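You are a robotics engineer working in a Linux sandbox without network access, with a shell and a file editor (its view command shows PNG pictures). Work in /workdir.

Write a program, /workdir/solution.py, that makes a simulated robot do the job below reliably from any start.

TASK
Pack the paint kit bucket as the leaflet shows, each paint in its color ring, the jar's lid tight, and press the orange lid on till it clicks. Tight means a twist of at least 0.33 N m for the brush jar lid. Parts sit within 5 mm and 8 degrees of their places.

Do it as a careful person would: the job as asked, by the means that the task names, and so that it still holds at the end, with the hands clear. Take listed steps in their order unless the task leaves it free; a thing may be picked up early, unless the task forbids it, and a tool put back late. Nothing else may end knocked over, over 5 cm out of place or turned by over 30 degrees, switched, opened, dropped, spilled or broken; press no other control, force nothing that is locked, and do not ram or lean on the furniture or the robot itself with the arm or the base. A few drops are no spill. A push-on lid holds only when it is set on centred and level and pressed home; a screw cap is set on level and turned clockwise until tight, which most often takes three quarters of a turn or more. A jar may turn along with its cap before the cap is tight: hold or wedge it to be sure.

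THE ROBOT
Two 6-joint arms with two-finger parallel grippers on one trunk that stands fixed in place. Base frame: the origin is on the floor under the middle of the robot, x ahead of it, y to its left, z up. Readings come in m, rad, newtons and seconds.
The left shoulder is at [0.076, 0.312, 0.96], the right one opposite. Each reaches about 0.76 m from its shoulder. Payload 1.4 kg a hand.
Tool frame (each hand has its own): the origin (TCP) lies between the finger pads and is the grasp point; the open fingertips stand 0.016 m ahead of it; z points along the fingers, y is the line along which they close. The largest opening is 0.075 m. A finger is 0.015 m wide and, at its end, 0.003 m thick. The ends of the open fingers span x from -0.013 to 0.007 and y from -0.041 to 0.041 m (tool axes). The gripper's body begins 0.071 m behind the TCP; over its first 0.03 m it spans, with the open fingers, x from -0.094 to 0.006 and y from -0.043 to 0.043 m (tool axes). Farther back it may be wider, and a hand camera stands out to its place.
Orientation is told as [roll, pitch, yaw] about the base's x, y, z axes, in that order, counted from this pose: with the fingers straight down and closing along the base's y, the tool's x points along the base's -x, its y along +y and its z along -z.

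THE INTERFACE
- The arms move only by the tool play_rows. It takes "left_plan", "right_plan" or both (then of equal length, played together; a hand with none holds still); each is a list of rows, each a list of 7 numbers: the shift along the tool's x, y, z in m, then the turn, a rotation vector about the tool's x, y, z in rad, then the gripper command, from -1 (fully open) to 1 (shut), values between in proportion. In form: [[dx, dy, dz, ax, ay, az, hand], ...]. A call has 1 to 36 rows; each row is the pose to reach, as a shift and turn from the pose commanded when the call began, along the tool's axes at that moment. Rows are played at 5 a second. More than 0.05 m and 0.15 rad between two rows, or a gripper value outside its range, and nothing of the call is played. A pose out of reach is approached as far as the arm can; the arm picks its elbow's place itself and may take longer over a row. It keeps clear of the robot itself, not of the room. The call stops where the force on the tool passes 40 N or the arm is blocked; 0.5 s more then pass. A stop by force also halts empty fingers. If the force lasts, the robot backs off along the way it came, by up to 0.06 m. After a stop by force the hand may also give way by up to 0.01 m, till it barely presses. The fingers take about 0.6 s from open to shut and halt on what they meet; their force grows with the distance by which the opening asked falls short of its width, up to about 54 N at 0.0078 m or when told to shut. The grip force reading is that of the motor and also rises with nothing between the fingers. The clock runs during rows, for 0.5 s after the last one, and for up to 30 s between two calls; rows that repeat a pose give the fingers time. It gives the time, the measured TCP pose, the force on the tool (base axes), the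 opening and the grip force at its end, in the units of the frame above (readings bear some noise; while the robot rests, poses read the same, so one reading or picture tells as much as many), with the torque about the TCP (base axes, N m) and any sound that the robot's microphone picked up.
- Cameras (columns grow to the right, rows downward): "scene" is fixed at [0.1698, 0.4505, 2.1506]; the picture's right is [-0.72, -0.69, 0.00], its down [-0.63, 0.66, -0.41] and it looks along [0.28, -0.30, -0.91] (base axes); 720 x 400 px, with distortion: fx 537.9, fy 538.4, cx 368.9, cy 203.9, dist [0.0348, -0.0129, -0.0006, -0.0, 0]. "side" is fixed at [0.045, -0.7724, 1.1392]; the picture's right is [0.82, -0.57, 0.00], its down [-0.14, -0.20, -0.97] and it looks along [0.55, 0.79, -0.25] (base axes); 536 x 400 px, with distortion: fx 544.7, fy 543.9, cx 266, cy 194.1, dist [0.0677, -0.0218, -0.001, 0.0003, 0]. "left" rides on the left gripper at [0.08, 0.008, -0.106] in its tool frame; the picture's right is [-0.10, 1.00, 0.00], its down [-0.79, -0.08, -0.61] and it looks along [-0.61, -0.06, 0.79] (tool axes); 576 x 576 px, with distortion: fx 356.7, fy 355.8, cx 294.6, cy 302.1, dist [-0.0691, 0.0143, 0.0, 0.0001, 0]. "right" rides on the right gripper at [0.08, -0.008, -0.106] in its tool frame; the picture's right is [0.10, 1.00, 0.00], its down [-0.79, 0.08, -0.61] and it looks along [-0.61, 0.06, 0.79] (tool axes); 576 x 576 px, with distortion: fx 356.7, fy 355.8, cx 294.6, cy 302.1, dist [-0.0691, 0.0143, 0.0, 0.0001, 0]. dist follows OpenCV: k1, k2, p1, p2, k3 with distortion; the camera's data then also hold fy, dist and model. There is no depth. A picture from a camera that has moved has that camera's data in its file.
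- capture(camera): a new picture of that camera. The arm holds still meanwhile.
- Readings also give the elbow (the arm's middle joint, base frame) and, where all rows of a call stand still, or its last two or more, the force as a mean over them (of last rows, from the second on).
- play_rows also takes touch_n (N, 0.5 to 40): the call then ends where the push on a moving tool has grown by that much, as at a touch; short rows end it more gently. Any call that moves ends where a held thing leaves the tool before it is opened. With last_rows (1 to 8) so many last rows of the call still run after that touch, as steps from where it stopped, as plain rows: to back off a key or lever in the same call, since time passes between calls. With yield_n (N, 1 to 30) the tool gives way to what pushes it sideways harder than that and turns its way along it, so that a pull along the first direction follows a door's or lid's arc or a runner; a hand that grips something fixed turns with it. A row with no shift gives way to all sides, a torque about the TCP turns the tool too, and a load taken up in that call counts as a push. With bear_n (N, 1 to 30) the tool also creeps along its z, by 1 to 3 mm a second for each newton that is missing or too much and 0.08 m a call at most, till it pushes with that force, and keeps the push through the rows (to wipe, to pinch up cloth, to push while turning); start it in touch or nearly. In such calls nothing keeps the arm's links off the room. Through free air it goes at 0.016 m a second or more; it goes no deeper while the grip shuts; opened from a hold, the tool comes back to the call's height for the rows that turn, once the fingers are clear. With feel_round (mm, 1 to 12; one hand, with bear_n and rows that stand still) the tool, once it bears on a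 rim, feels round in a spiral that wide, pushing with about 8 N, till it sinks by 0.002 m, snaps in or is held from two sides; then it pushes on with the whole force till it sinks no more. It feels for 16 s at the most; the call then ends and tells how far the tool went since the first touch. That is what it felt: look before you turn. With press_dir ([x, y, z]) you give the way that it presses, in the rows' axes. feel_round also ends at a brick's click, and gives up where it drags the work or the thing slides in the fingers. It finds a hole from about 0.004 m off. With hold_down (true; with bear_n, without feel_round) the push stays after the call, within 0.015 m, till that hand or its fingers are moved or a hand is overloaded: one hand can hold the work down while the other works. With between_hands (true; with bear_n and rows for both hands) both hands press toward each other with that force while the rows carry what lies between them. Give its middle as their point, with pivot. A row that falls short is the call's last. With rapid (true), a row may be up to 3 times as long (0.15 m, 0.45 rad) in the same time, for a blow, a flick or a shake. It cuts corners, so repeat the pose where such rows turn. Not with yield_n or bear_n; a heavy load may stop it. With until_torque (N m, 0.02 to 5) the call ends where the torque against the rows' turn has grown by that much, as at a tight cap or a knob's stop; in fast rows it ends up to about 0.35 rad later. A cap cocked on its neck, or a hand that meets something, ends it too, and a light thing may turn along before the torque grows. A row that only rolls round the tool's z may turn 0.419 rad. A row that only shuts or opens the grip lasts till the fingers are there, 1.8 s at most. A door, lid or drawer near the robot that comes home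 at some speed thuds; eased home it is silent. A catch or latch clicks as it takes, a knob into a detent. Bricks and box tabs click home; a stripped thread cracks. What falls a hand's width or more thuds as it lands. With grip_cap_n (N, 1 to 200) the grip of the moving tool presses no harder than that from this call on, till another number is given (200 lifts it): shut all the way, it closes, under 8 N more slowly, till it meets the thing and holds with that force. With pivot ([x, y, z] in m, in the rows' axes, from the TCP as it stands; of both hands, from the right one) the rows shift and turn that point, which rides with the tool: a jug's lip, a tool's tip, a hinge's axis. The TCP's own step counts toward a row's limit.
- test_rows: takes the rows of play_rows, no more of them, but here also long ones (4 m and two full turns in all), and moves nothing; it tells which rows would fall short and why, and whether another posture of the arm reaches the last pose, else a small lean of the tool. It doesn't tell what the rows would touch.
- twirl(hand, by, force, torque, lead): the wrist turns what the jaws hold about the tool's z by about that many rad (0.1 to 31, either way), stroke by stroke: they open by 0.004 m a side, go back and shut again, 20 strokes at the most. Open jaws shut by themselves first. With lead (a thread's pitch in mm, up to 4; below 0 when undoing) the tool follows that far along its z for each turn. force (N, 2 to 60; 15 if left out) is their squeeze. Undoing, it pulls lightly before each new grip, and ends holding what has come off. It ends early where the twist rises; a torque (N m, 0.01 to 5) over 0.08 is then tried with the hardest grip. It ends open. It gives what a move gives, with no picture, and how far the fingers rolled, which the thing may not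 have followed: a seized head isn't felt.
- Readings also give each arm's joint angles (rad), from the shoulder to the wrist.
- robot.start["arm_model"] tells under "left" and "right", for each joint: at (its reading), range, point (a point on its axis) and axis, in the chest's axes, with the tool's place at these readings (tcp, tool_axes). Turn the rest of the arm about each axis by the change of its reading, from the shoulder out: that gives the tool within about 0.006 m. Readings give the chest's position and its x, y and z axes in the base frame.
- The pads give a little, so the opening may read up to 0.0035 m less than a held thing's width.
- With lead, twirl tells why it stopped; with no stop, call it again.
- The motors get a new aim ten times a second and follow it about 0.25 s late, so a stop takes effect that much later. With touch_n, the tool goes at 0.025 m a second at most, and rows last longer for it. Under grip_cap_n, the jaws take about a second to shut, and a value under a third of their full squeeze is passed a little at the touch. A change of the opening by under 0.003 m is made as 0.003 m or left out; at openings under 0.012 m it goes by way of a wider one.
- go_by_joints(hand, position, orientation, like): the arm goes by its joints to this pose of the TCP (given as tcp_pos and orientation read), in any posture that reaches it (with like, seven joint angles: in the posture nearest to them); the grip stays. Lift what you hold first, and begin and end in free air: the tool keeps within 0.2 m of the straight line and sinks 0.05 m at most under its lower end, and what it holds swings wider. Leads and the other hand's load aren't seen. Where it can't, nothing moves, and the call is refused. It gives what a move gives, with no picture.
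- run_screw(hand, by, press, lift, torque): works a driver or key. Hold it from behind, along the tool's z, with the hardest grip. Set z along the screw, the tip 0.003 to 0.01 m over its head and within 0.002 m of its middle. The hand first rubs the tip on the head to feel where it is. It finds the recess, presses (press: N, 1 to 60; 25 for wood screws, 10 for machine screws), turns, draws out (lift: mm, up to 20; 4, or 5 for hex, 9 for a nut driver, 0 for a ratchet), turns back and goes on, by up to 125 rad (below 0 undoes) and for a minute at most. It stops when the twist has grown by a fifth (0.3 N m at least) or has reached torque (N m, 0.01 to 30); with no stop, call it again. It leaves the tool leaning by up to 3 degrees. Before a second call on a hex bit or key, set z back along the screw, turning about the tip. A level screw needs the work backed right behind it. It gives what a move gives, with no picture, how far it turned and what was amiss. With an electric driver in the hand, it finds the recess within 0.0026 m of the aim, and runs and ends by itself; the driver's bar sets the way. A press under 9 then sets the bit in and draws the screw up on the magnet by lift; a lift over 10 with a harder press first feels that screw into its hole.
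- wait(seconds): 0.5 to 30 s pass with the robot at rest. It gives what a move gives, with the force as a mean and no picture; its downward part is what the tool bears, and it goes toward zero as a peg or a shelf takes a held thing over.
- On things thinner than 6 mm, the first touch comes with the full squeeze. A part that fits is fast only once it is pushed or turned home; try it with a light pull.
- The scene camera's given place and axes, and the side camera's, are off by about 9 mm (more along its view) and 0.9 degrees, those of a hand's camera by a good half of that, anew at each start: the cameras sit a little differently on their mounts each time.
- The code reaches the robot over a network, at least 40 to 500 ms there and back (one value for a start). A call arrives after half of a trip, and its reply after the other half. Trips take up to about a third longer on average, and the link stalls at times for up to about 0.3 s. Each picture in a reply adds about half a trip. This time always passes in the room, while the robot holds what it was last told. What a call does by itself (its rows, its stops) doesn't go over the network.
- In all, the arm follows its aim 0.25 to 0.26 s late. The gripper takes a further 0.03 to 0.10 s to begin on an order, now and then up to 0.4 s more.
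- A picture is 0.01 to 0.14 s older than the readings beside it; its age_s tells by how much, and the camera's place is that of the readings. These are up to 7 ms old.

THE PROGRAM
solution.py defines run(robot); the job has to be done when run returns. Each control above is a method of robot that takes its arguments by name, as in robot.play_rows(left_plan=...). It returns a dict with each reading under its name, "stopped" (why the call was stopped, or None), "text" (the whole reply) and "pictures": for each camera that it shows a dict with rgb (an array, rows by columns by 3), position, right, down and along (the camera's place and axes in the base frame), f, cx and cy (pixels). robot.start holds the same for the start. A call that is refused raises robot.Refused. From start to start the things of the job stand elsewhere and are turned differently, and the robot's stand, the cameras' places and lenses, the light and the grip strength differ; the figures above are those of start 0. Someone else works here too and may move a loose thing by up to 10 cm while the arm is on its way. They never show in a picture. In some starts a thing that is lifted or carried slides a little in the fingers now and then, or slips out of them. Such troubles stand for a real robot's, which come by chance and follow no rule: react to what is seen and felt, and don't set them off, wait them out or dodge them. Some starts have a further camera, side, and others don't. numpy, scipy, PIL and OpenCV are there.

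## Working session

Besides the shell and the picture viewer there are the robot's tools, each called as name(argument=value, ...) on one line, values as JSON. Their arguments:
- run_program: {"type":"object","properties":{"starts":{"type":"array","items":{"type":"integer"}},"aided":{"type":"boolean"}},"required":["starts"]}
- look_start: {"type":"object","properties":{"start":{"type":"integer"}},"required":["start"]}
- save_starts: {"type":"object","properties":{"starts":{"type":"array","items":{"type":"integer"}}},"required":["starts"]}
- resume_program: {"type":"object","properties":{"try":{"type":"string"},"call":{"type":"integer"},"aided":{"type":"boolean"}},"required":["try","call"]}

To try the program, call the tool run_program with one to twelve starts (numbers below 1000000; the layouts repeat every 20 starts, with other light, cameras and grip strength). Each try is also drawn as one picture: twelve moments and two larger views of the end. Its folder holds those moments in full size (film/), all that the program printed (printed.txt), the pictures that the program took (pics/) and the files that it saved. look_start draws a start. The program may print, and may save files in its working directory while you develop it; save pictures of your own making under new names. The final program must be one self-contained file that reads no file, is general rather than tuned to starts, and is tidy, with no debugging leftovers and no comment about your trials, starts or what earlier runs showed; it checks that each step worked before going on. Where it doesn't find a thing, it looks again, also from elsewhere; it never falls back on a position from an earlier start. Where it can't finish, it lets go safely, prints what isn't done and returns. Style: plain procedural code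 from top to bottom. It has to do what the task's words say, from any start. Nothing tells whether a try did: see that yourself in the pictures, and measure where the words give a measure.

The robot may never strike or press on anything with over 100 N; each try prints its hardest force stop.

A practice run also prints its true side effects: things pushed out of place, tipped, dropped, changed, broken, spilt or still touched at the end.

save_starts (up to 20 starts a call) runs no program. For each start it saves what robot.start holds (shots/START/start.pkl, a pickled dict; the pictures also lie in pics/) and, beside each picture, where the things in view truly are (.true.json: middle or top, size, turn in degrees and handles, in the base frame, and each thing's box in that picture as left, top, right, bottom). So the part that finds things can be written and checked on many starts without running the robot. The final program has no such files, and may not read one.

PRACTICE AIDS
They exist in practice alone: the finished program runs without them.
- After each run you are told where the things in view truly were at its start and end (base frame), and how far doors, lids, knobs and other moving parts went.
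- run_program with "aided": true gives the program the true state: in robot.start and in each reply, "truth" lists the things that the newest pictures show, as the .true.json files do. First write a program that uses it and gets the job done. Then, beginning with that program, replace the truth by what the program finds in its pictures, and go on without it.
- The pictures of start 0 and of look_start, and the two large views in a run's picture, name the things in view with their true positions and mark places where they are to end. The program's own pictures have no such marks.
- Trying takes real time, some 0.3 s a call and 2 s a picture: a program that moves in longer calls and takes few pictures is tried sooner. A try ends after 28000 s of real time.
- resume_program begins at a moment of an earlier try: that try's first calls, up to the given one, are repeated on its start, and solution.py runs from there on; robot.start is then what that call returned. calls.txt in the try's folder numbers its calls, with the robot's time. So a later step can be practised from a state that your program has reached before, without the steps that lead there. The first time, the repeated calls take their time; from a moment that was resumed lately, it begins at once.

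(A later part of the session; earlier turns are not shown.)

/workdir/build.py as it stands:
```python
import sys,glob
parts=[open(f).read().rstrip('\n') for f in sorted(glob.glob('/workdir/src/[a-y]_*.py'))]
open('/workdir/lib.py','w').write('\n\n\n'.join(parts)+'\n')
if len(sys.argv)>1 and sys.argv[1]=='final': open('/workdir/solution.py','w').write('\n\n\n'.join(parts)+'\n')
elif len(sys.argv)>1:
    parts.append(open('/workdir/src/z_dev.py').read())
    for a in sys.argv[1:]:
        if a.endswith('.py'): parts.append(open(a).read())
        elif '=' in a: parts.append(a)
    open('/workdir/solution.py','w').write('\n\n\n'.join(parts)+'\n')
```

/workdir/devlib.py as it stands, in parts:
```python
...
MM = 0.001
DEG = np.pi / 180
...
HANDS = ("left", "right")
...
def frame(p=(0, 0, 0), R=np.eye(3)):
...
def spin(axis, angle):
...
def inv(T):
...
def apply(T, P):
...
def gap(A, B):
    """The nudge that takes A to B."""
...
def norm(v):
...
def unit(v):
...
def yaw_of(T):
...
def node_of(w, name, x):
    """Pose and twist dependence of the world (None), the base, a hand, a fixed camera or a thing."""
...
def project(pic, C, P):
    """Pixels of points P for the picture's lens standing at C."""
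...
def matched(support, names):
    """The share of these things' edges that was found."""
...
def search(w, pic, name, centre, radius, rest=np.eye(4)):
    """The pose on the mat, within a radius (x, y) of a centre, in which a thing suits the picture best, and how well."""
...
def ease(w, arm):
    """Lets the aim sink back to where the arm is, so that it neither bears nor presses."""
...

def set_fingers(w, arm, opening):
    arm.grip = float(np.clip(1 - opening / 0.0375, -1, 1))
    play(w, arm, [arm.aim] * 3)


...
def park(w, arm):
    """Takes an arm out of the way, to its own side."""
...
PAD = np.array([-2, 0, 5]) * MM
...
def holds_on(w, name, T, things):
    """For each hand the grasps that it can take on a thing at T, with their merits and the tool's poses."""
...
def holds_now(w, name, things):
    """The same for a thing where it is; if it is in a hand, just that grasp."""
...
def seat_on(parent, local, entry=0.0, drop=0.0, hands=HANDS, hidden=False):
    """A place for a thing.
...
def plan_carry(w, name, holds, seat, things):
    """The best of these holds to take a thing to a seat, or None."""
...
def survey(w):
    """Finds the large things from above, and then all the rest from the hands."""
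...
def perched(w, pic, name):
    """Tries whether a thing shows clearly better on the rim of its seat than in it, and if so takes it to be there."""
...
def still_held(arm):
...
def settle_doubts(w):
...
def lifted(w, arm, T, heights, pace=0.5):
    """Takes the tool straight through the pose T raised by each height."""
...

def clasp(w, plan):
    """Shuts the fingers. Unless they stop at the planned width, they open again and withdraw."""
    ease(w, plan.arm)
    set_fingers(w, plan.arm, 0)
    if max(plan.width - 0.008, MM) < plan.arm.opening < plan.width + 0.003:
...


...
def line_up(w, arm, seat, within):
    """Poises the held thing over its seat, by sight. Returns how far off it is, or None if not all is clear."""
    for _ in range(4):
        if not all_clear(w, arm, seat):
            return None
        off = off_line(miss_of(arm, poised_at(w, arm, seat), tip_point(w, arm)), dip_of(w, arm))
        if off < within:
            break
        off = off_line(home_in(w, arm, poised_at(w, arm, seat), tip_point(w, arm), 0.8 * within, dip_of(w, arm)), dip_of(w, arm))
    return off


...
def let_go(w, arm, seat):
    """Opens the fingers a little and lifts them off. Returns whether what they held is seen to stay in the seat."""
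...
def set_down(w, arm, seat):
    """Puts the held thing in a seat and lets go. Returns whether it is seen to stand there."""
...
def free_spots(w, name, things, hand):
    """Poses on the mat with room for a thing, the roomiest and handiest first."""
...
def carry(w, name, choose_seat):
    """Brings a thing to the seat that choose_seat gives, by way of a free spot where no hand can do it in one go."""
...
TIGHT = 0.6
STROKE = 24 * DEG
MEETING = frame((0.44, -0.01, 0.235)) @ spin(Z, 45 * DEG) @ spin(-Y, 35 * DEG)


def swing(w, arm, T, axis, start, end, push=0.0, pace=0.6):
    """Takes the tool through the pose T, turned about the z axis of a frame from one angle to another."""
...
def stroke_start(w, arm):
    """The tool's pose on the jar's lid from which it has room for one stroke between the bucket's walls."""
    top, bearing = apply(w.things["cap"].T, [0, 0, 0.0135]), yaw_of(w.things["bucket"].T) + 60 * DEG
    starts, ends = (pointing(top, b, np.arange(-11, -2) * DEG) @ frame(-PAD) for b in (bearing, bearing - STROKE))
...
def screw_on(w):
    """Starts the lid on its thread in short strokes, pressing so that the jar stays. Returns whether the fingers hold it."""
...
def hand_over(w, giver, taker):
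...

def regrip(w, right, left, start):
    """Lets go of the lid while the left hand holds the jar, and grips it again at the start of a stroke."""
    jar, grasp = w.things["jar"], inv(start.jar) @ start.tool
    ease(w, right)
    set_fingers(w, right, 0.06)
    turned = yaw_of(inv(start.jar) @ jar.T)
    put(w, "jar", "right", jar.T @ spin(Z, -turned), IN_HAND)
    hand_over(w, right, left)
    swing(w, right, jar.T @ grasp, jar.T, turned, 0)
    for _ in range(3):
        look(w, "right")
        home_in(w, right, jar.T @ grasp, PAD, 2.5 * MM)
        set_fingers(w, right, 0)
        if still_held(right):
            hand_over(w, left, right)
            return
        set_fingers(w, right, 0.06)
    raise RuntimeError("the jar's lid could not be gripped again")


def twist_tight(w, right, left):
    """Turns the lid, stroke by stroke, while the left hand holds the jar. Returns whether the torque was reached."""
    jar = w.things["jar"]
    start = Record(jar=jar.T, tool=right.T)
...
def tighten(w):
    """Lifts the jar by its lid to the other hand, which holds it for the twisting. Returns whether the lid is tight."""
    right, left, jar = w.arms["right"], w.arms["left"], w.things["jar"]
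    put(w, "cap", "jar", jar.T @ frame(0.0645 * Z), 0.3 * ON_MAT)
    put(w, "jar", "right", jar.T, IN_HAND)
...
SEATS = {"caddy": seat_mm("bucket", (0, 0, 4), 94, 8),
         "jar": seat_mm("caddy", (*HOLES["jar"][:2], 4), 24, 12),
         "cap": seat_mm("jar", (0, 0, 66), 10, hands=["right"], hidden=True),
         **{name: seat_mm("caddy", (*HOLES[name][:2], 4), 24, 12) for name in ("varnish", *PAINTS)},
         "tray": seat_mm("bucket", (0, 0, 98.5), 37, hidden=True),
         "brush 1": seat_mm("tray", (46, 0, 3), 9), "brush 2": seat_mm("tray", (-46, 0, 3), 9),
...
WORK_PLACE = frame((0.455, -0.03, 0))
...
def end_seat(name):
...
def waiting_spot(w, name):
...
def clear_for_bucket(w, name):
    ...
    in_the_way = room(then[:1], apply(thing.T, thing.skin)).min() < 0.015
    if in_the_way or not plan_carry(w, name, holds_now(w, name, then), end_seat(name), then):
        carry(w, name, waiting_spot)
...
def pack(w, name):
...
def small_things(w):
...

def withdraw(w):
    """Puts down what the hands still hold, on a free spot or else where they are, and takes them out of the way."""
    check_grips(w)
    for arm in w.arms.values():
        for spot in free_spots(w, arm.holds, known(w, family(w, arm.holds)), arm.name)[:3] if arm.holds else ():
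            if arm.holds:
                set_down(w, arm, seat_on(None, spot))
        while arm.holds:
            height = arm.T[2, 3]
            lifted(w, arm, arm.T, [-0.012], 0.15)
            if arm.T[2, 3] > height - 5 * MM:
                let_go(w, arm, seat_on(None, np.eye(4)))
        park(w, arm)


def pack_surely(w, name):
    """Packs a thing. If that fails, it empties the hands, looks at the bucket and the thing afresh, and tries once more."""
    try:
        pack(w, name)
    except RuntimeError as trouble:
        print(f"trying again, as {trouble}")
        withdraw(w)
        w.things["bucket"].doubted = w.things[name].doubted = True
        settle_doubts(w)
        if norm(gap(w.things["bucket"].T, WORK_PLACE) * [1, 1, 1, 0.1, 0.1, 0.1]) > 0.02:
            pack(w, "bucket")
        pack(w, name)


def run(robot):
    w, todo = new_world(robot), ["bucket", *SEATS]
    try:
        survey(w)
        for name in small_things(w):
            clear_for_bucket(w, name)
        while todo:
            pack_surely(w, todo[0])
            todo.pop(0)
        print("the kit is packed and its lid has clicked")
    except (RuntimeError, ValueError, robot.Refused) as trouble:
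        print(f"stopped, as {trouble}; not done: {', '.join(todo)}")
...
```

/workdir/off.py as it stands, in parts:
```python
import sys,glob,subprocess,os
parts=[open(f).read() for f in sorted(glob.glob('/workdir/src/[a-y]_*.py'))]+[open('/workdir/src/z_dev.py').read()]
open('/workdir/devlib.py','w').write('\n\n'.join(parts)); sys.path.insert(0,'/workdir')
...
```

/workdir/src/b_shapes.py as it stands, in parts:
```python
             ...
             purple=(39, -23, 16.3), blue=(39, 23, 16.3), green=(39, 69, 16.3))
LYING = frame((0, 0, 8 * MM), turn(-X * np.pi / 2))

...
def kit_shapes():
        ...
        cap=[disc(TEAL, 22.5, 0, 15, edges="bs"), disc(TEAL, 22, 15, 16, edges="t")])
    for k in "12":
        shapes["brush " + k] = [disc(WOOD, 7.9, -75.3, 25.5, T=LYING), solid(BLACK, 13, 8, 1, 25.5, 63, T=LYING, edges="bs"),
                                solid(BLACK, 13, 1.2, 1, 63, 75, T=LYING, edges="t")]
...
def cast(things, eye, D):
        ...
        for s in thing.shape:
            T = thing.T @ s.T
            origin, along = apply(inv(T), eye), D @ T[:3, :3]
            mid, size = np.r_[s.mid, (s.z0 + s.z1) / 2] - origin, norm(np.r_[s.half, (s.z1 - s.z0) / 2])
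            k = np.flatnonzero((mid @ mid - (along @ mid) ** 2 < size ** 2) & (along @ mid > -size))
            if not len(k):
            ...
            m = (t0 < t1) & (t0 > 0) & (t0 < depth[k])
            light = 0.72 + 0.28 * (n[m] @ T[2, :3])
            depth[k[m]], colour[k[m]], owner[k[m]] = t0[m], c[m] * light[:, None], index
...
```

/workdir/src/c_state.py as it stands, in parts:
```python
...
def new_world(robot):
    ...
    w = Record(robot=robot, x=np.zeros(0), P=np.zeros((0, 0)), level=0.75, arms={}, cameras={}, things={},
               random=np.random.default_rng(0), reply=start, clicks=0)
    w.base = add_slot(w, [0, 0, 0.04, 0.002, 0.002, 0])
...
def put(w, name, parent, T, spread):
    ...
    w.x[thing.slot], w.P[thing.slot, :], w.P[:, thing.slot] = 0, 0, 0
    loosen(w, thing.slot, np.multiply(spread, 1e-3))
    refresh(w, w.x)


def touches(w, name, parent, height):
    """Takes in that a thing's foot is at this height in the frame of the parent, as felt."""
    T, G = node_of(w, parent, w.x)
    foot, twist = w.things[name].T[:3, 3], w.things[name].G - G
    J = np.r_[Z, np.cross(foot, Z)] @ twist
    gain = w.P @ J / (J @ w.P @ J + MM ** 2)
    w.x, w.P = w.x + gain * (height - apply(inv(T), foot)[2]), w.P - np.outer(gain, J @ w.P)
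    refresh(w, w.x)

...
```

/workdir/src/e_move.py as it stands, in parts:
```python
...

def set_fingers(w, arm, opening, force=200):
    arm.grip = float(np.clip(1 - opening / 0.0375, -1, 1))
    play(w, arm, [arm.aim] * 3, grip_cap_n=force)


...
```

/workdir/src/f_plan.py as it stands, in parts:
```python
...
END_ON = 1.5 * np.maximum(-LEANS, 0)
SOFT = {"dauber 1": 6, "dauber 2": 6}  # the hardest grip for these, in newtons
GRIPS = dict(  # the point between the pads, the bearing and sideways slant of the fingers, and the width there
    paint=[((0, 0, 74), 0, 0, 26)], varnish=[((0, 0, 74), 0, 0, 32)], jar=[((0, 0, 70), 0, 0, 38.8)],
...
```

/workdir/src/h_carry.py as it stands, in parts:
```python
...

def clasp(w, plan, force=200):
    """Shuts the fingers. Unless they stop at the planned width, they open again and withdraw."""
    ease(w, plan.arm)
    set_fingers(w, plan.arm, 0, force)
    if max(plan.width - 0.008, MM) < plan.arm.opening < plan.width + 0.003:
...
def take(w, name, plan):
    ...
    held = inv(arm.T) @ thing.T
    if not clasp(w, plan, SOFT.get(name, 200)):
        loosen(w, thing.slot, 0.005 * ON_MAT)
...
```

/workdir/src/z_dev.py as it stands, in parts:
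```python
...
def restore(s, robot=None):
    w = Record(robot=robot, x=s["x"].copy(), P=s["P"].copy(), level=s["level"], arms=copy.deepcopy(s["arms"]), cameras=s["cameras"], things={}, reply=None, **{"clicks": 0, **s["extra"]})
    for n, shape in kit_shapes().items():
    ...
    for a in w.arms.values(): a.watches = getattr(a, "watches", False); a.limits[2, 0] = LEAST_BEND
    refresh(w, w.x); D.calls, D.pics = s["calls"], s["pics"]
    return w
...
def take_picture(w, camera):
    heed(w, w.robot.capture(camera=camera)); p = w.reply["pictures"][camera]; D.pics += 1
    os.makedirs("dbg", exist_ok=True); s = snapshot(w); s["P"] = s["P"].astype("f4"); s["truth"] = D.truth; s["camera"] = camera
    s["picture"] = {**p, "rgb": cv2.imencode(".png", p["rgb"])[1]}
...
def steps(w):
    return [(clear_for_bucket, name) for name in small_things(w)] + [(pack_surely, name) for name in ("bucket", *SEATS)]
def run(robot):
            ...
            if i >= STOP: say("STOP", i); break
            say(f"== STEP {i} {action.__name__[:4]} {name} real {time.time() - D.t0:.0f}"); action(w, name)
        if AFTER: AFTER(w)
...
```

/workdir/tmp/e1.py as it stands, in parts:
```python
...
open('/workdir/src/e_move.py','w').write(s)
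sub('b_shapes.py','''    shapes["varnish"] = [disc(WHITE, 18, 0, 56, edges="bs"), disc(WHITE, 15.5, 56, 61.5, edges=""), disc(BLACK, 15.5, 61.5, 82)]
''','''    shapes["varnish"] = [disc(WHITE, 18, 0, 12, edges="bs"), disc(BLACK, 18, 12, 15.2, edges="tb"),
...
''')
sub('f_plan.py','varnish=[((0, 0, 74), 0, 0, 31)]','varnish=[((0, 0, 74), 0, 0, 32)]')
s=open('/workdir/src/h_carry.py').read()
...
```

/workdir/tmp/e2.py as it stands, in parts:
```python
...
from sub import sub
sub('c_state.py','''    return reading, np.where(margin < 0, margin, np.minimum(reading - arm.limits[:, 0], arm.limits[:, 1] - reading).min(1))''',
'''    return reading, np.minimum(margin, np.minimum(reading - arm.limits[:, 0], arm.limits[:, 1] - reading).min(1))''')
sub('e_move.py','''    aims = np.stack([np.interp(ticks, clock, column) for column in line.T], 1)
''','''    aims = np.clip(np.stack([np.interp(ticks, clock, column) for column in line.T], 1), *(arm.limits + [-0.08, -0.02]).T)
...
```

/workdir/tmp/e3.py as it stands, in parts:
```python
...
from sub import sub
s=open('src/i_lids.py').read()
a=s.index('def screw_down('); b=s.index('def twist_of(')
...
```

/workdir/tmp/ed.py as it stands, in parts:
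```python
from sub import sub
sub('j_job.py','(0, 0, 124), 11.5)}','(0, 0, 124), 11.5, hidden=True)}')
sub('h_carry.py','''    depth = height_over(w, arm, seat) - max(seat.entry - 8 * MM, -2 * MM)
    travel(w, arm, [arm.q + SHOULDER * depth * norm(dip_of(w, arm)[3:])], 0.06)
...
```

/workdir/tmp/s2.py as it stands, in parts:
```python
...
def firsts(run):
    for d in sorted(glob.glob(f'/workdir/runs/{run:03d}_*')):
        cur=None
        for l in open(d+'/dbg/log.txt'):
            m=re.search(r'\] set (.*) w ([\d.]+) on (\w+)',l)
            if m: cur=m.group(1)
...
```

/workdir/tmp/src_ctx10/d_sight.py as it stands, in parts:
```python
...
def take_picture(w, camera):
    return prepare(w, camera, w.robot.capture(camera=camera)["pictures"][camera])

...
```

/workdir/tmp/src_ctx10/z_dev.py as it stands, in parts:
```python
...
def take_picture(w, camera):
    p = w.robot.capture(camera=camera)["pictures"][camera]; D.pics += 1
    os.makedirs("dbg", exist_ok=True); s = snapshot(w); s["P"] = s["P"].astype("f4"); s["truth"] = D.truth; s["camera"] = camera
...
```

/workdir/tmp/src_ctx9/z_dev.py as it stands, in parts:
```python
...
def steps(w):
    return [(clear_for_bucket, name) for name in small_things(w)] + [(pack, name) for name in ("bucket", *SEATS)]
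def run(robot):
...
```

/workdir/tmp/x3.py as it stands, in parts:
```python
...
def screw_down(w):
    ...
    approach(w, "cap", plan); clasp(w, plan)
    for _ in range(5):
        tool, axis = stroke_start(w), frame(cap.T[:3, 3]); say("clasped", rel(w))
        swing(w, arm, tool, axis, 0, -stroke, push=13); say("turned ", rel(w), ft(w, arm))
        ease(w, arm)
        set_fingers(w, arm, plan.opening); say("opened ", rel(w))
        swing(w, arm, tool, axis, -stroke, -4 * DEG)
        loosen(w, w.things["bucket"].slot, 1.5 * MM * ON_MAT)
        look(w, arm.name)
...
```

```bash
cd /workdir && python - <<'E'
from sub import sub
s=open('src/i_lids.py').read()
a=s.index('def regrip('); b=s.index('def twist_tight(')
s=s[:a]+'''def regrip(w, right, left, start):
    """Lets go of the lid while the left hand holds the jar, and grips it again at the start of a stroke."""
    jar, grasp = w.things["jar"], inv(start.jar) @ start.tool
    grasp = frame(CROWN + SCREWED - apply(grasp, PAD)) @ grasp
    ease(w, right)
    turned = yaw_of(inv(start.jar) @ jar.T)
    put(w, "jar", "right", jar.T @ spin(Z, -turned), IN_HAND)
    hand_over(w, right, left)
    set_fingers(w, right, 0.06)
    swing(w, right, jar.T @ grasp, jar.T, turned, 0)
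    for doubt in (2, 4, 6, 8, 8):
        loosen(w, jar.slot, np.array([1, 1, 1, 5, 5, 5]) * doubt * MM)
        look(w, "right")
        home_in(w, right, jar.T @ grasp, PAD, 2.5 * MM)
        set_fingers(w, right, 0)
        if still_held(right):
            hand_over(w, left, right)
            return
        set_fingers(w, right, 0.06)
    raise RuntimeError("the jar's lid could not be gripped again")


'''+s[b:]
open('src/i_lids.py','w').write(s)
sub('i_lids.py','STROKE = 24 * DEG\n','STROKE = 24 * DEG\nCROWN, SCREWED = 0.0135 * Z, 0.0645 * Z\n')
sub('i_lids.py','apply(w.things["cap"].T, [0, 0, 0.0135])','apply(w.things["cap"].T, CROWN)')
sub('i_lids.py','jar.T @ frame(0.0645 * Z)','jar.T @ frame(SCREWED)')
sub('i_lids.py','''    for _ in range(4):
        carry(w, "cap", seat_for)
        tight = screw_on(w) and tighten(w)
        carry(w, "jar", seat_for)
        if tight:
            return
''','''    for _ in range(5):
        carry(w, "jar", seat_for)
        if w.tight:
            return
        carry(w, "cap", seat_for)
        w.tight = screw_on(w) and tighten(w)
''')
sub('c_state.py','reply=start, clicks=0)','reply=start, clicks=0, tight=False)')
sub('z_dev.py','**{"clicks": 0, **s["extra"]}','**{"clicks": 0, "tight": False, **s["extra"]}')

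s=open('src/j_job.py').read()
a=s.index('def withdraw(')
s=s[:a]+'''def withdraw(w):
    """Puts down what the hands still hold, on a free spot or else where they are, and takes them out of the way."""
    check_grips(w)
    for arm in w.arms.values():
        name = arm.holds
        things = known(w, family(w, arm.name))
        for spot in free_spots(w, name, things, arm.name)[:12] if name else ():
            if arm.holds and plan_carry(w, name, holds_now(w, name, things), seat_on(None, spot), things):
                set_down(w, arm, seat_on(None, spot))
                check_grips(w)
        while arm.holds:
            height = arm.T[2, 3]
            lifted(w, arm, arm.T, [-0.012], 0.15)
            if arm.T[2, 3] > height - 5 * MM:
                let_go(w, arm, seat_on(None, np.eye(4)))
        park(w, arm)


def surely(w, action, name):
    """Does a step. If it fails, it empties the hands, looks at the bucket and the thing afresh, and tries again."""
    for _ in range(2):
        try:
            return action(w, name)
        except RuntimeError as trouble:
            print(f"trying again, as {trouble}")
        withdraw(w)
        w.things["bucket"].doubted = w.things[name].doubted = True
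        settle_doubts(w)
        if action is pack and norm(gap(w.things["bucket"].T, WORK_PLACE) * [1, 1, 1, 0.1, 0.1, 0.1]) > 0.02:
            pack(w, "bucket")
    action(w, name)


def run(robot):
    w, todo = new_world(robot), ["bucket", *SEATS]
    try:
        survey(w)
        for name in small_things(w):
            surely(w, clear_for_bucket, name)
        while todo:
            surely(w, pack, todo[0])
            todo.pop(0)
        print("the kit is packed and its lid has clicked")
    except (RuntimeError, ValueError, robot.Refused) as trouble:
        print(f"stopped, as {trouble}; not done: {', '.join(todo)}")
    withdraw(w)
'''
open('src/j_job.py','w').write(s)
sub('j_job.py','plan_carry(w, name, holds_now(w, name, then), end_seat(name), then)','plan_carry(w, name, holds_on(w, name, thing.T, then), end_seat(name), then)')
sub('z_dev.py','[(pack_surely, name) for','[(pack, name) for')
sub('z_dev.py','''real {time.time() - D.t0:.0f}"); action(w, name)''','''real {time.time() - D.t0:.0f}"); surely(w, action, name)''')
E
cat > tmp/s3.py <<'E'
from off import *
import devlib as L
# regrip picture in 28
for n in (70,):
    w,pic=loadpic(46,n,'28'); jar=w.things['jar']; T0=w.things['cap'].T
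    for doubt in (2,4,6):
        loosen(w,jar.slot,np.array([1,1,1,5,5,5])*doubt*MM); L.take_picture=lambda w,c:pic; p=L._look(w,'right'); print(n,doubt,p.support.get('cap'),p.support.get('jar'),(w.things['cap'].T-T0)[:3,3]*1e3)
# cramped brush in 27
w=load(46,'end','27'); things=known(w,['brush 1']); H=holds_now(w,'brush 1',things); print([(h.arm.name,h.merit,h.openings) for h in H])
seat=waiting_spot(w,'brush 1'); p=plan_carry(w,'brush 1',H,seat,things); print(p and (p.arm.name,p.merit,p.opening))
E
./r tmp/s3.py; ./lg 46 32 | awk '/STEP 23 /,/STEP 24 /' | cut -c1-150 | tail -12; ./lg 46 24 | grep -n "hunt bucket" 
```

```text
70 2 (np.float64(0.44692737430167595), 36) (np.float64(0.3333333333333333), 6) [  1.7   3.6 -11.9]
70 4 (np.float64(0.8372093023255814), 43) (np.float64(0.0), 5) [-6.2 -1.7 -8.5]
70 6 (np.float64(0.8604651162790697), 43) (np.float64(0.0), 5) [-6.4 -1.8 -8.5]
[('left', array([1.4, 1.3, 1.2]), array([0., 0., 0.])), ('right', array([1.4, 1.3, 1.1]), array([0., 0., 0.]))]
('right', np.float64(3.642856721069766), np.float64(0.026000000000000002))
[617] look 139 l all 0.69 | green 0.67/69 err [2.1 -0.3 -0.1] rel tilt 3.9/3
[621] look 140 l all 0.71 | green 0.61/75 err [1.1 -0.5 -0.4] rel tilt 1.8/1
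[625] look 141 l all 0.69 | green 0.55/77 err [1.7 -0.3 0.4] rel tilt 1.4/1
[627] look 142 l all 0.66 | green 0.45/71 err [1. 0.1 -0.3] rel tilt 0.4/1
[627] lower True from [-0.3 0.7 0.7] to [-0. 1.1 13.9] q2 0.93 drop 12 Fz 2.0->-0.8
[631] look 143 l all 0.63 low:green0.1/80 | green 0.06/80 err [-9.2 6.1 -24.1] rel tilt 0.3/0
[631] set_down -> False
[631] hunt green
[635] look 144 l all 0.76 | green 0.42/52 err [-11.6 7.7 -24.3] rel tilt 1.3/0
[636] look 145 l all 0.77 low:orange0.3/53 | green 0.51/51 err [-11.8 7.9 -24.3] rel tilt 1.4/0
[636] hunt -> None
[636] == STEP 24 pack tray real 1661
402:[759] hunt bucket
421:[788] hunt bucket
```

```bash
cd /workdir && python - <<'E'
from sub import sub
sub('i_lids.py','for doubt in (2, 4, 6, 8, 8):','for doubt in (4, 6, 8, 8):')
E
cat > tmp/s3.py <<'E'
from off import *
import devlib as L, re
for n in (143,144):
    w,pic=loadpic(46,n,'32'); L.take_picture=lambda w,c:pic; p=L._look(w,pic.camera); t=time.time(); r=perched(w,p,'green'); print(n,r,true_of(w,'green')[0]-true_of(w,'caddy')[0],time.time()-t)
# false positives of perched
for st in ('22','23','25','26','29','30','21'):
    d=rundir(46,st); prev=None; cur=None; o=''
    for l in open(d+'/dbg/log.txt'):
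        m=re.search(r'\] set (.*) w [\d.]+ on (\w+)',l)
        if m: cur=m.groups()
        m=re.search(r'look (\d+) ',l)
        if m: prev=int(m.group(1))
        if 'set_down -> True' in l and cur[1] in ('caddy','tray'):
            w,pic=loadpic(46,prev,st); L.take_picture=lambda w,c:pic; p=L._look(w,pic.camera)
            o+=f"{cur[0][:4]} {matched(p.support,[cur[0]]):.2f}{'!!!' if perched(w,p,cur[0]) else ''}, "
    print(st,o,flush=True)
for n in (188,189,190,191,195):
    w,pic=loadpic(46,n,'24'); L.take_picture=lambda w,c:pic; p=L._look(w,pic.camera); t=time.time(); mat=w.things['mat']
    s,T=search(w,p,'bucket',mat.T[:2,3],np.abs(mat.T[:2,:2])@mat.high[:2]); print(n,p.camera,round(s,2),T is not None and (T[:2,3]*1e3,yaw_of(T)/DEG),round(time.time()-t))
print([ (e['name'],e['centre'],e['yaw']) for e in (D.truth['things'] if isinstance(D.truth,dict) else D.truth) if 'tray' in e['name']], node_of(w,'base',w.x)[0][:3,3])
E
./r tmp/s3.py
```

```text
143 True [ 0.9 -0.2 -0.1] 0.5245530605316162
144 True [ 0.8 -1.3 -0.1] 0.18142032623291016
22 jar 0.61, jar 0.00, varn 0.61, yell 0.44, oran 0.41, red 0.53, purp 0.70, blue 0.60, gree 0.62, brus 0.67, brus 0.69, daub 0.61, daub 0.67, 
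23 jar 0.68, jar 0.00, varn 0.67, yell 0.43, oran 0.59, red 0.45, purp 0.61, blue 0.67, gree 0.76, brus 0.83, brus 0.66, daub 0.53, daub 0.63, 
25 jar 0.66, jar 0.00, varn 0.62, yell 0.18, oran 0.49, red 0.45, purp 0.69, blue 0.67, gree 0.67, brus 0.84, brus 0.70, daub 0.62, daub 0.69, 
26 jar 0.67, jar 0.00, varn 0.66, yell 0.19, oran 0.33, red 0.40, purp 0.62, blue 0.60, gree 0.43, brus 0.71, brus 0.76, daub 0.56, daub 0.58, 
29 jar 0.69, jar 0.00, varn 0.59, yell 0.30, oran 0.48, red 0.53, purp 0.59, blue 0.59, gree 0.40, brus 0.80, brus 0.70, daub 0.64, daub 0.57, 
30 jar 0.53, jar 0.00, varn 0.46, yell 0.20, oran 0.47, red 0.45, purp 0.62, blue 0.54, gree 0.67, brus 0.77, brus 0.74, daub 0.64, daub 0.79, 
21 jar 0.66, jar 0.00, varn 0.72, yell 0.34, oran 0.50, red 0.51, purp 0.62, blue 0.66, gree 0.66, brus 0.74, brus 0.77, daub 0.78, daub 0.50, 
188 right 0.26 (array([ 397.8, -204.2]), np.float64(90.16970463559286)) 31
189 right 0.92 (array([ 427.7, -231.2]), np.float64(-0.08917774414591531)) 17
190 right 0.67 (array([ 427.8, -233.3]), np.float64(-0.09581913645263679)) 37
191 scene 1.31 (array([ 427.2, -234.4]), np.float64(-0.5031396268486803)) 12
195 left 0.19 (array([689.1, 257.3]), np.float64(-42.46882146799386)) 22
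[('brush tray', [0.426, -0.236, 0.864], -90.0)] [ 0.   0.  -0.7]
```

```bash
cd /workdir && python build.py dev STOP=5 VERB=1 "RESUME=('046_start29',3)" && ./lg 46 29 | grep STEP | head -6
```

```text
[11] == STEP 0 clea brush 1 real 324
[38] == STEP 1 clea brush 2 real 390
[71] == STEP 2 clea cap real 441
[101] == STEP 3 clea dauber 1 real 513
[128] == STEP 4 clea dauber 2 real 565
[310] == STEP 5 clea jar real 959
```

resume_program(try="046_start29", call=101, aided=true)

```text
start 29: the program ran to its end; ended at 241 s after 4 calls; force stops 0; side effects: none; picture: runs/047_start29/film.png
truly, at the start (base frame, m): paint caddy middle [0.505, -0.29, 0.791], turned -90.0 degrees; travel paint middle [0.455, 0.253, 0.79], turned -16.0 degrees; travel paint middle [0.525, 0.385, 0.79], turned 95.0 degrees; travel paint middle [0.455, 0.385, 0.79], turned -90.0 degrees; travel paint middle [0.525, 0.253, 0.79], turned 169.0 degrees; travel paint middle [0.455, 0.187, 0.79], turned 21.0 degrees; travel paint middle [0.455, 0.319, 0.79], turned -53.0 degrees; varnish bottle middle [0.525, 0.319, 0.79], turned -10.0 degrees; brush jar middle [0.525, 0.187, 0.787], turned -90.0 degrees; brush tray middle [0.68, -0.295, 0.766], turned -90.0 degrees; short foam brush middle [0.445, -0.01, 0.757], turned -90.0 degrees; sponge dauber middle [0.45, -0.14, 0.764], turned -90.0 degrees; short foam brush middle [0.5, -0.01, 0.757], turned -90.0 degrees; sponge dauber middle [0.515, -0.14, 0.764], turned -90.0 degrees; brush jar lid middle [0.455, 0.13, 0.757], turned -90.0 degrees; paint kit lid middle [0.665, 0.285, 0.768], turned -90.0 degrees
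truly, at the end (base frame, m): paint caddy middle [0.505, -0.29, 0.791], turned -90.0 degrees; travel paint middle [0.455, 0.253, 0.79], turned -16.0 degrees; travel paint middle [0.525, 0.385, 0.79], turned 95.0 degrees; travel paint middle [0.455, 0.385, 0.79], turned -90.0 degrees; travel paint middle [0.525, 0.253, 0.79], turned 169.0 degrees; travel paint middle [0.455, 0.187, 0.79], turned 21.0 degrees; travel paint middle [0.455, 0.319, 0.79], turned -53.0 degrees; varnish bottle middle [0.525, 0.319, 0.79], turned -10.0 degrees; brush jar middle [0.525, 0.187, 0.787], turned -90.0 degrees; brush tray middle [0.68, -0.295, 0.766], turned -90.0 degrees; short foam brush middle [0.455, -0.428, 0.757], turned 179.0 degrees; sponge dauber middle [0.45, -0.14, 0.764], turned -90.0 degrees; short foam brush middle [0.413, -0.258, 0.757], turned -90.0 degrees; sponge dauber middle [0.515, -0.14, 0.764], turned -90.0 degrees; brush jar lid middle [0.576, -0.426, 0.757], turned -138.0 degrees; paint kit lid middle [0.665, 0.285, 0.768], turned -90.0 degrees
", reply[hand + "_orientation"]).as_matrix()) @ DOWN
                 ~~~~~^^^^^^^^^^^^^^^^^^^
KeyError: 'left_tcp_pos'

[105 241s] END real 123
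```

```bash
cd /workdir && python - <<'E'
from sub import sub
sub('d_sight.py','''    heed(w, w.robot.capture(camera=camera))
    return prepare(w, camera, w.reply["pictures"][camera])''','''    return prepare(w, camera, w.robot.capture(camera=camera)["pictures"][camera])''')
sub('z_dev.py','''    heed(w, w.robot.capture(camera=camera)); p = w.reply["pictures"][camera]; D.pics += 1''','''    p = w.robot.capture(camera=camera)["pictures"][camera]; D.pics += 1''')
E
cat > tmp/a1.py <<'E'
def AFTER(w):
    # drop a bottle and a dauber from 10 cm, then go on as the job would
    for name in ("dauber 1",):
        things = known(w, [name]); spot = waiting_spot(w, name)
        plan = plan_carry(w, name, holds_now(w, name, things), spot, things)
        if take(w, name, plan):
            arm = plan.arm; lifted(w, arm, arm.T, [0.03, 0.06, 0.1]); 
            for f in (6, 10, 15, 6):
                set_fingers(w, arm, 0, f); look(w, arm.name)
            set_down(w, arm, spot)
E
python build.py dev STOP=5 VERB=1 "RESUME=('046_start29',3)" tmp/a1.py
```

```text
(no output)
```

resume_program(try="046_start29", call=101, aided=true)

```text
start 29: the program ran to its end; ended at 363 s after 70 calls; force stops 0; side effects: kit dauber1 is still touched; picture: runs/048_start29/film.png
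truly, at the start (base frame, m): paint caddy middle [0.505, -0.29, 0.791], turned -90.0 degrees; travel paint middle [0.455, 0.253, 0.79], turned -16.0 degrees; travel paint middle [0.525, 0.385, 0.79], turned 95.0 degrees; travel paint middle [0.455, 0.385, 0.79], turned -90.0 degrees; travel paint middle [0.525, 0.253, 0.79], turned 169.0 degrees; travel paint middle [0.455, 0.187, 0.79], turned 21.0 degrees; travel paint middle [0.455, 0.319, 0.79], turned -53.0 degrees; varnish bottle middle [0.525, 0.319, 0.79], turned -10.0 degrees; brush jar middle [0.525, 0.187, 0.787], turned -90.0 degrees; brush tray middle [0.68, -0.295, 0.766], turned -90.0 degrees; short foam brush middle [0.445, -0.01, 0.757], turned -90.0 degrees; sponge dauber middle [0.45, -0.14, 0.764], turned -90.0 degrees; short foam brush middle [0.5, -0.01, 0.757], turned -90.0 degrees; sponge dauber middle [0.515, -0.14, 0.764], turned -90.0 degrees; brush jar lid middle [0.455, 0.13, 0.757], turned -90.0 degrees; paint kit lid middle [0.665, 0.285, 0.768], turned -90.0 degrees
truly, at the end (base frame, m): paint caddy middle [0.505, -0.29, 0.791], turned -90.0 degrees; travel paint middle [0.455, 0.253, 0.79], turned -16.0 degrees; travel paint middle [0.525, 0.385, 0.79], turned 95.0 degrees; travel paint middle [0.455, 0.385, 0.79], turned -90.0 degrees; travel paint middle [0.525, 0.253, 0.79], turned 169.0 degrees; travel paint middle [0.455, 0.187, 0.79], turned 21.0 degrees; travel paint middle [0.455, 0.319, 0.79], turned -53.0 degrees; varnish bottle middle [0.525, 0.319, 0.79], turned -10.0 degrees; brush jar middle [0.525, 0.187, 0.787], turned -90.0 degrees; brush tray middle [0.68, -0.295, 0.766], turned -90.0 degrees; short foam brush middle [0.455, -0.428, 0.757], turned 179.0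 degrees; sponge dauber middle [0.413, -0.391, 0.764], turned -90.0 degrees; short foam brush middle [0.413, -0.258, 0.757], turned -90.0 degrees; sponge dauber middle [0.421, 0.135, 0.79], turned 6.0 degrees; brush jar lid middle [0.576, -0.426, 0.757], turned -138.0 degrees; paint kit lid middle [0.665, 0.285, 0.768], turned -90.0 degrees
[171 362s] END real 121
```

```bash
cd /workdir && ./lg 48 | cut -c1-170
```

```text
[101] == STEP 3 clea dauber 1 real 0
[101] take dauber 1 at [514.9 -137.1 -0.1] right merit 5.4 lean 22 bearing -45
[105] look 27 r all 0.85 | dauber 1 0.63/78 err [1.4 2.7 -3.1] tilt 0.0/0
[109] look 28 r all 0.78 | dauber 1 0.44/79 err [1.4 2.6 -2.9] tilt 0.0/0
[111] shut 11.8
[111] take -> True
[111] set dauber 1 w 11.8 on None [413.5 137.1 0. ]
[115] look 29 r all 0.88 | dauber 1 0.75/56 err [8.3 12.6 -15.3] tilt 1.1/1
[119] look 30 r all 0.88 | dauber 1 0.72/57 err [7.8 13. -15.1] tilt 0.6/1
[121] lower True from [1. 1. -2.7] to [0.2 0. -5.7] q2 0.87 drop 0 Fz 0.2->1.2
[125] look 31 r all 0.85 | dauber 1 0.67/79 err [0.3 3. -3.4] tilt 0.0/0
[125] set_down -> True
[125] == STEP 4 clea dauber 2 real 40
[125] take dauber 2 at [449.5 -138. 0.1] right merit 5.7 lean 8 bearing 0
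[129] look 32 r all 0.86 | dauber 2 0.57/77 err [1.2 2.4 -3.1] tilt 0.0/0
[133] look 33 r all 0.81 | dauber 2 0.62/79 err [1.2 2.4 -3. ] tilt 0.0/0
[134] look 34 r all 0.80 | dauber 2 0.61/79 err [1.3 2.5 -3. ] tilt 0.0/0
[135] look 35 r all 0.82 | dauber 2 0.66/79 err [1.3 2.6 -3. ] tilt 0.0/0
[138] shut 8.7
[138] take -> True
[138] set dauber 2 w 8.7 on None [415.8 -390.7 0. ]
[141] look 36 r all 0.85 low:dauber 20.3/48 | dauber 2 0.29/48 err [3.5 2. -2.6] tilt 0.7/1
[144] look 37 r all 0.74 low:dauber 20.2/50 | dauber 2 0.16/50 err [3.4 1.7 -1.8] tilt 1.1/1
[145] lower True from [-2.6 1.2 -1. ] to [-1.8 1. 0.1] q2 1.81 drop 0 Fz 1.3->3.3
[149] look 38 r all 0.84 | dauber 2 0.69/77 err [2. 1.8 -2.8] tilt 0.0/0
[149] set_down -> True
[149] STOP 5
[149] take dauber 1 at [405.7 126.7 0. ] left merit 5.7 lean 8 bearing -0
[153] look 39 l all 0.83 | dauber 1 0.53/79 err [0.2 2.8 -1.4] tilt 0.0/0
[156] look 40 l all 0.82 | dauber 1 0.62/79 err [0.1 2.8 -1. ] tilt 0.0/0
[158] look 41 l all 0.83 | dauber 1 0.63/78 err [0.1 2.6 -1. ] tilt 0.0/0
[160] shut 11.5
[160] take -> True
[162] shut 8.4
[163] look 42 l all 0.82 low:dauber 10.2/50 | dauber 1 0.16/50 err [0.4 2.7 0.8] tilt 0.3/0
[164] shut 8.4
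[165] look 43 l all 0.82 low:dauber 10.2/50 | dauber 1 0.16/50 err [-0.3 2.6 1.2] tilt 0.3/0
[166] shut 8.4
[167] look 44 l all 0.81 low:dauber 10.2/50 | dauber 1 0.16/50 err [-0.1 2.5 1.6] tilt 0.2/0
[168] shut 8.4
[169] look 45 l all 0.82 low:dauber 10.2/50 | dauber 1 0.16/50 err [0.2 3.4 1.1] tilt 0.1/0
[169] set dauber 1 w 8.4 on None [420. 137.6 0. ]
[171] look 46 l all 0.77 low:dauber 10.2/50 | dauber 1 0.16/50 err [-0.3 2.8 0.8] tilt 0.3/0
[171] set_down -> False
[171] END real 121
```

```bash
cd /workdir && python - <<'E'
from tr import trace
for t in trace(48):
    h=t['hand']; r=t['reply']
    if t['holds'] or t['o']: print(t['call'],h[0],t['o'],r[h+'_opening'],r[h+'_finger_force'],r['time_s'])
E
python m.py 48 s=start29 28 29 36 42 c=4 k=.7
```

```text
111 r {'grip_cap_n': 6} 0.0118 3.5 252.7
112 r {} 0.0115 4.5 254.5
113 r {} 0.0115 4.2 259.3
114 r {} 0.0115 4.1 261.7
116 r {} 0.0115 3.9 265.4
117 r {} 0.0115 3.9 267.8
118 r {} 0.0115 3.5 269.2
120 r {} 0.0115 3.7 271.8
121 r {} 0.0115 3.7 273.6
123 r {'grip_cap_n': 200} 0.0186 0.0 275.8
138 r {'grip_cap_n': 6} 0.0087 23.0 303.3
139 r {} 0.0093 26.4 304.8
140 r {} 0.0087 23.1 307.9
142 r {} 0.0087 22.9 312.1
143 r {} 0.0087 23.0 314.5
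145 r {} 0.0087 23.3 318.0
147 r {'grip_cap_n': 200} 0.0186 0.2 320.2
160 l {'grip_cap_n': 6} 0.0115 4.7 347.6
161 l {} 0.0084 24.8 350.6
162 l {'grip_cap_n': 6} 0.0084 25.1 351.7
164 l {'grip_cap_n': 10} 0.0084 25.3 354.3
166 l {'grip_cap_n': 15} 0.0084 25.6 356.6
168 l {'grip_cap_n': 6} 0.0084 25.6 359.1
170 l {} 0.0084 25.1 362.5
```

View /workdir/tmp/a.png

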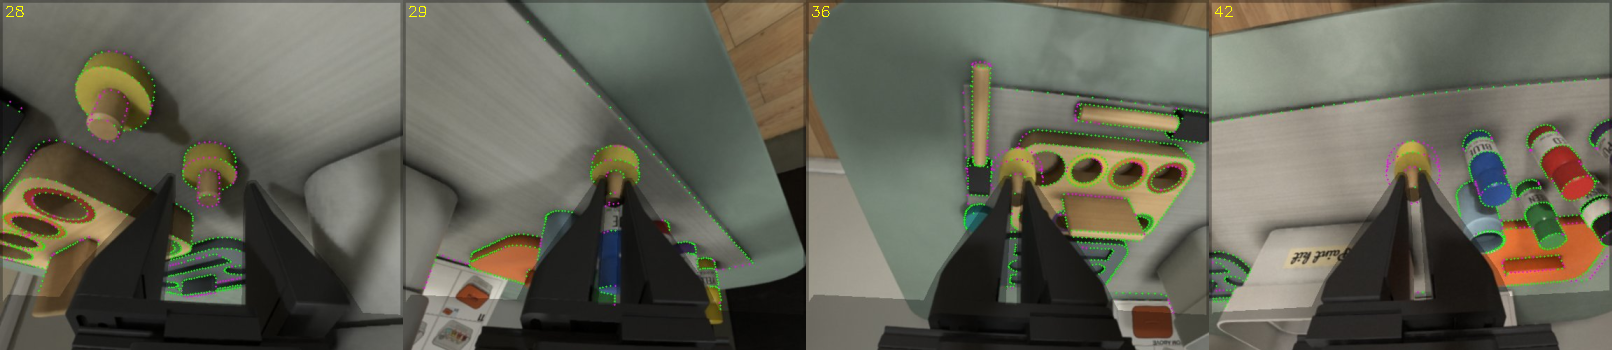

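```bash
cd /workdir && python - <<'E'
from sub import sub
sub('b_shapes.py','''            T = thing.T @ s.T
            origin, along = apply(inv(T), eye), D @ T[:3, :3]
''','''            T = inv(thing.T @ s.T)
            origin, along = apply(T, eye), D @ T[:3, :3].T
''')
sub('b_shapes.py','''(mid @ mid - (along @ mid) ** 2 < size ** 2)''','''(mid @ mid - (unit(along) @ mid) ** 2 < size ** 2)''')
sub('b_shapes.py','''(n[m] @ T[2, :3])''','''(n[m] @ T[:3, 2])''')
E
cat > tmp/d1.py <<'E'
from off import *
import devlib as L, re
def firsts(run):
    for d in sorted(glob.glob(f'/workdir/runs/{run:03d}_*')):
        cur=None
        for l in open(d+'/dbg/log.txt'):
            m=re.search(r'\] set (.*) w ([\d.]+) on (\w+)',l)
            if m: cur=m.group(1)
            elif cur and re.search(r'look (\d+) ',l): yield run,d.split('start')[1],cur,int(re.search(r'look (\d+) ',l).group(1)); cur=None
E=[e for e in firsts(46) if e[2].startswith('dauber')]
ims=[]
for e in E[::3][:12]:
    w,pic=loadpic(46,e[3],e[1]); t=w.things[e[2]]
    if t.parent not in HANDS: continue
    arm=w.arms[t.parent]; y=(inv(t.T)@arm.T)[:3,1]; S=np.eye(4); S[:3,:3]+=(0.65-1)*np.outer(y,y)
    t.shape=[Record(**{**vars(s),'T':S}) for s in t.shape]
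    im=overlay(w,pic,3); c=(project(pic,pic.C,apply(t.T,[0,0,.01]))*3).astype(int); im=np.ascontiguousarray(im[c[1]-150:c[1]+200,c[0]-130:c[0]+130])
    cv2.putText(im,f'{e[1]} {e[3]} w{arm.opening*1e3:.1f} l{np.arccos(-arm.T[2,2])/DEG:.0f}',(3,15),0,.55,(255,255,0),1); ims.append(im)
save(ims,6)
E
./r tmp/d1.py
```

```text
(no output)
```

View /workdir/tmp/a.png

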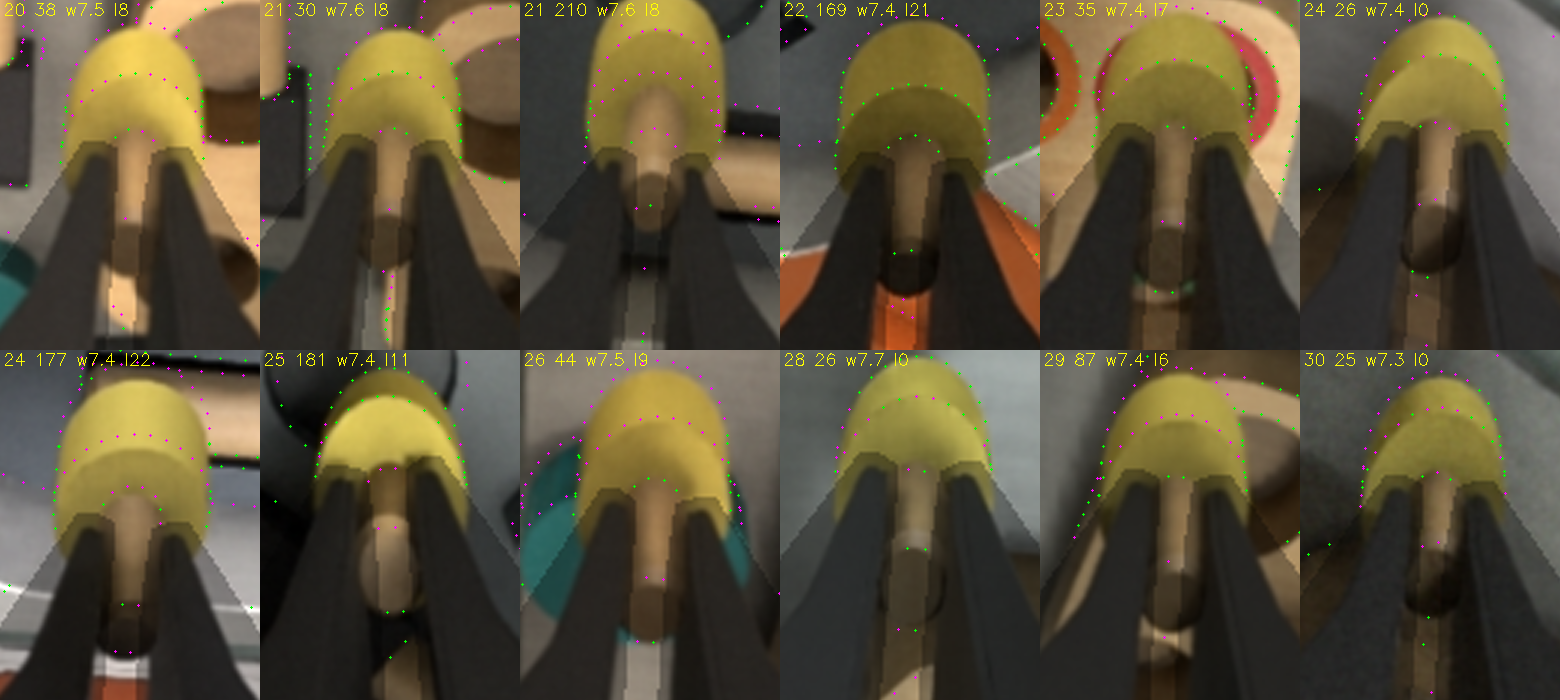

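```bash
cd /workdir && python - <<'E'
from sub import sub
sub('e_move.py','''def set_fingers(w, arm, opening, force=200):
    arm.grip = float(np.clip(1 - opening / 0.0375, -1, 1))
    play(w, arm, [arm.aim] * 3, grip_cap_n=force)
''','''def set_fingers(w, arm, opening):
    arm.grip = float(np.clip(1 - opening / 0.0375, -1, 1))
    play(w, arm, [arm.aim] * 3)
''')
sub('f_plan.py','''SOFT = {"dauber 1": 6, "dauber 2": 6}  # the hardest grip for these, in newtons
''','')
sub('b_shapes.py','''LYING = frame(''','''SOFT, SQUASH = ("dauber 1", "dauber 2"), 0.4
LYING = frame(''')
sub('b_shapes.py','''    for k in "12":
        shapes["dauber " + k] =''','''    for name in SOFT:
        shapes[name] =''')
sub('h_carry.py','def clasp(w, plan, force=200):','def clasp(w, plan):')
sub('h_carry.py','set_fingers(w, plan.arm, 0, force)','set_fingers(w, plan.arm, 0)')
sub('h_carry.py','clasp(w, plan, SOFT.get(name, 200))','clasp(w, plan)')
sub('c_state.py','''    loosen(w, thing.slot, np.multiply(spread, 1e-3))
    refresh(w, w.x)
''','''    loosen(w, thing.slot, np.multiply(spread, 1e-3))
    refresh(w, w.x)
    if name in SOFT:
        squash(thing)


def squash(thing):
    """Makes a soft thing's shape narrower between the pads if it is held, and round again if not."""
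    across = thing.local[1, :3] * (thing.parent in HANDS)
    for s in thing.shape:
        s.T = frame(R=np.eye(3) - SQUASH * np.outer(across, across))
''')
sub('z_dev.py','''    refresh(w, w.x); D.calls''','''    for n in SOFT: squash(w.things[n])
    refresh(w, w.x); D.calls''')
E
cat > tmp/d2.py <<'E'
from off import *
import devlib as L, re
def looks(run,held):
    for d in sorted(glob.glob(f'/workdir/runs/{run:03d}_*')):
        cur=None
        for l in open(d+'/dbg/log.txt'):
            m=re.search(r'\] set (.*) w ([\d.]+) on (\w+)' if held else r'\] take (.*) at',l)
            if m: cur=m.group(1)
            elif cur and re.search(r'look (\d+) ',l): yield run,d.split('start')[1],cur,int(re.search(r'look (\d+) ',l).group(1))+(not held); cur=None
E=[e for e in looks(46,1) if e[2].startswith('dauber')][::2]
for sq in (0.35,0.4,0.44):
    L.SQUASH=sq; o=[]
    for e in E:
        w,pic=loadpic(46,e[3],e[1]); t=w.things[e[2]]
        if t.parent not in HANDS: continue
        P0=apply(inv(w.arms[t.parent].T),t.T[:3,3]); L.take_picture=lambda w,c:pic
        for _ in range(3): p=L._look(w,pic.camera)
        o.append((p.support[e[2]][0]*100,*(apply(inv(w.arms[t.parent].T),t.T[:3,3])-P0)*1e3))
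    o=np.array(o); print(sq,len(o),np.median(o,0),o.std(0),np.sort(o[:,0])[:4],flush=True)
E=[e for e in looks(46,0) if e[2].startswith('dauber') and e[1]!='29'][::3]
for r,h in ((6,30),(6.5,30),(7,30),(6,28),(6.5,28),(6.5,29)):
    o=[]
    for e in E:
        w,pic=loadpic(46,e[3],e[1]); L.take_picture=lambda w,c:pic
        for n in SOFT: w.things[n].shape[1]=disc(WOOD,r,12,h)
        p=L._look(w,pic.camera); o.append(p.support.get(e[2],(0,0))[0])
    print(r,h,np.mean(o),flush=True)
E
time ./r tmp/d2.py
```

```text
0.35 21 [74.1 -1.4  0.1  1.3] [7.8 1.9 0.2 1.4] [46.  62.5 64.3 65.4]
0.4 21 [66.7  0.7 -0.1 -3.1] [7.  2.6 0.2 2.1] [57.8 57.9 57.9 59.1]
0.44 21 [44.4  0.3 -0.1 -0.5] [13.   3.5  0.3  4.9] [24.3 25.6 27.4 33.3]
6 30 0.5932157366199752
6.5 30 0.594302893690066
7 30 0.6907156190464302
6 28 0.5330107157815166
6.5 28 0.6305402535360748
6.5 29 0.6121914694906623
real	2m12.847s
user	2m12.701s
sys	0m0.276s
```

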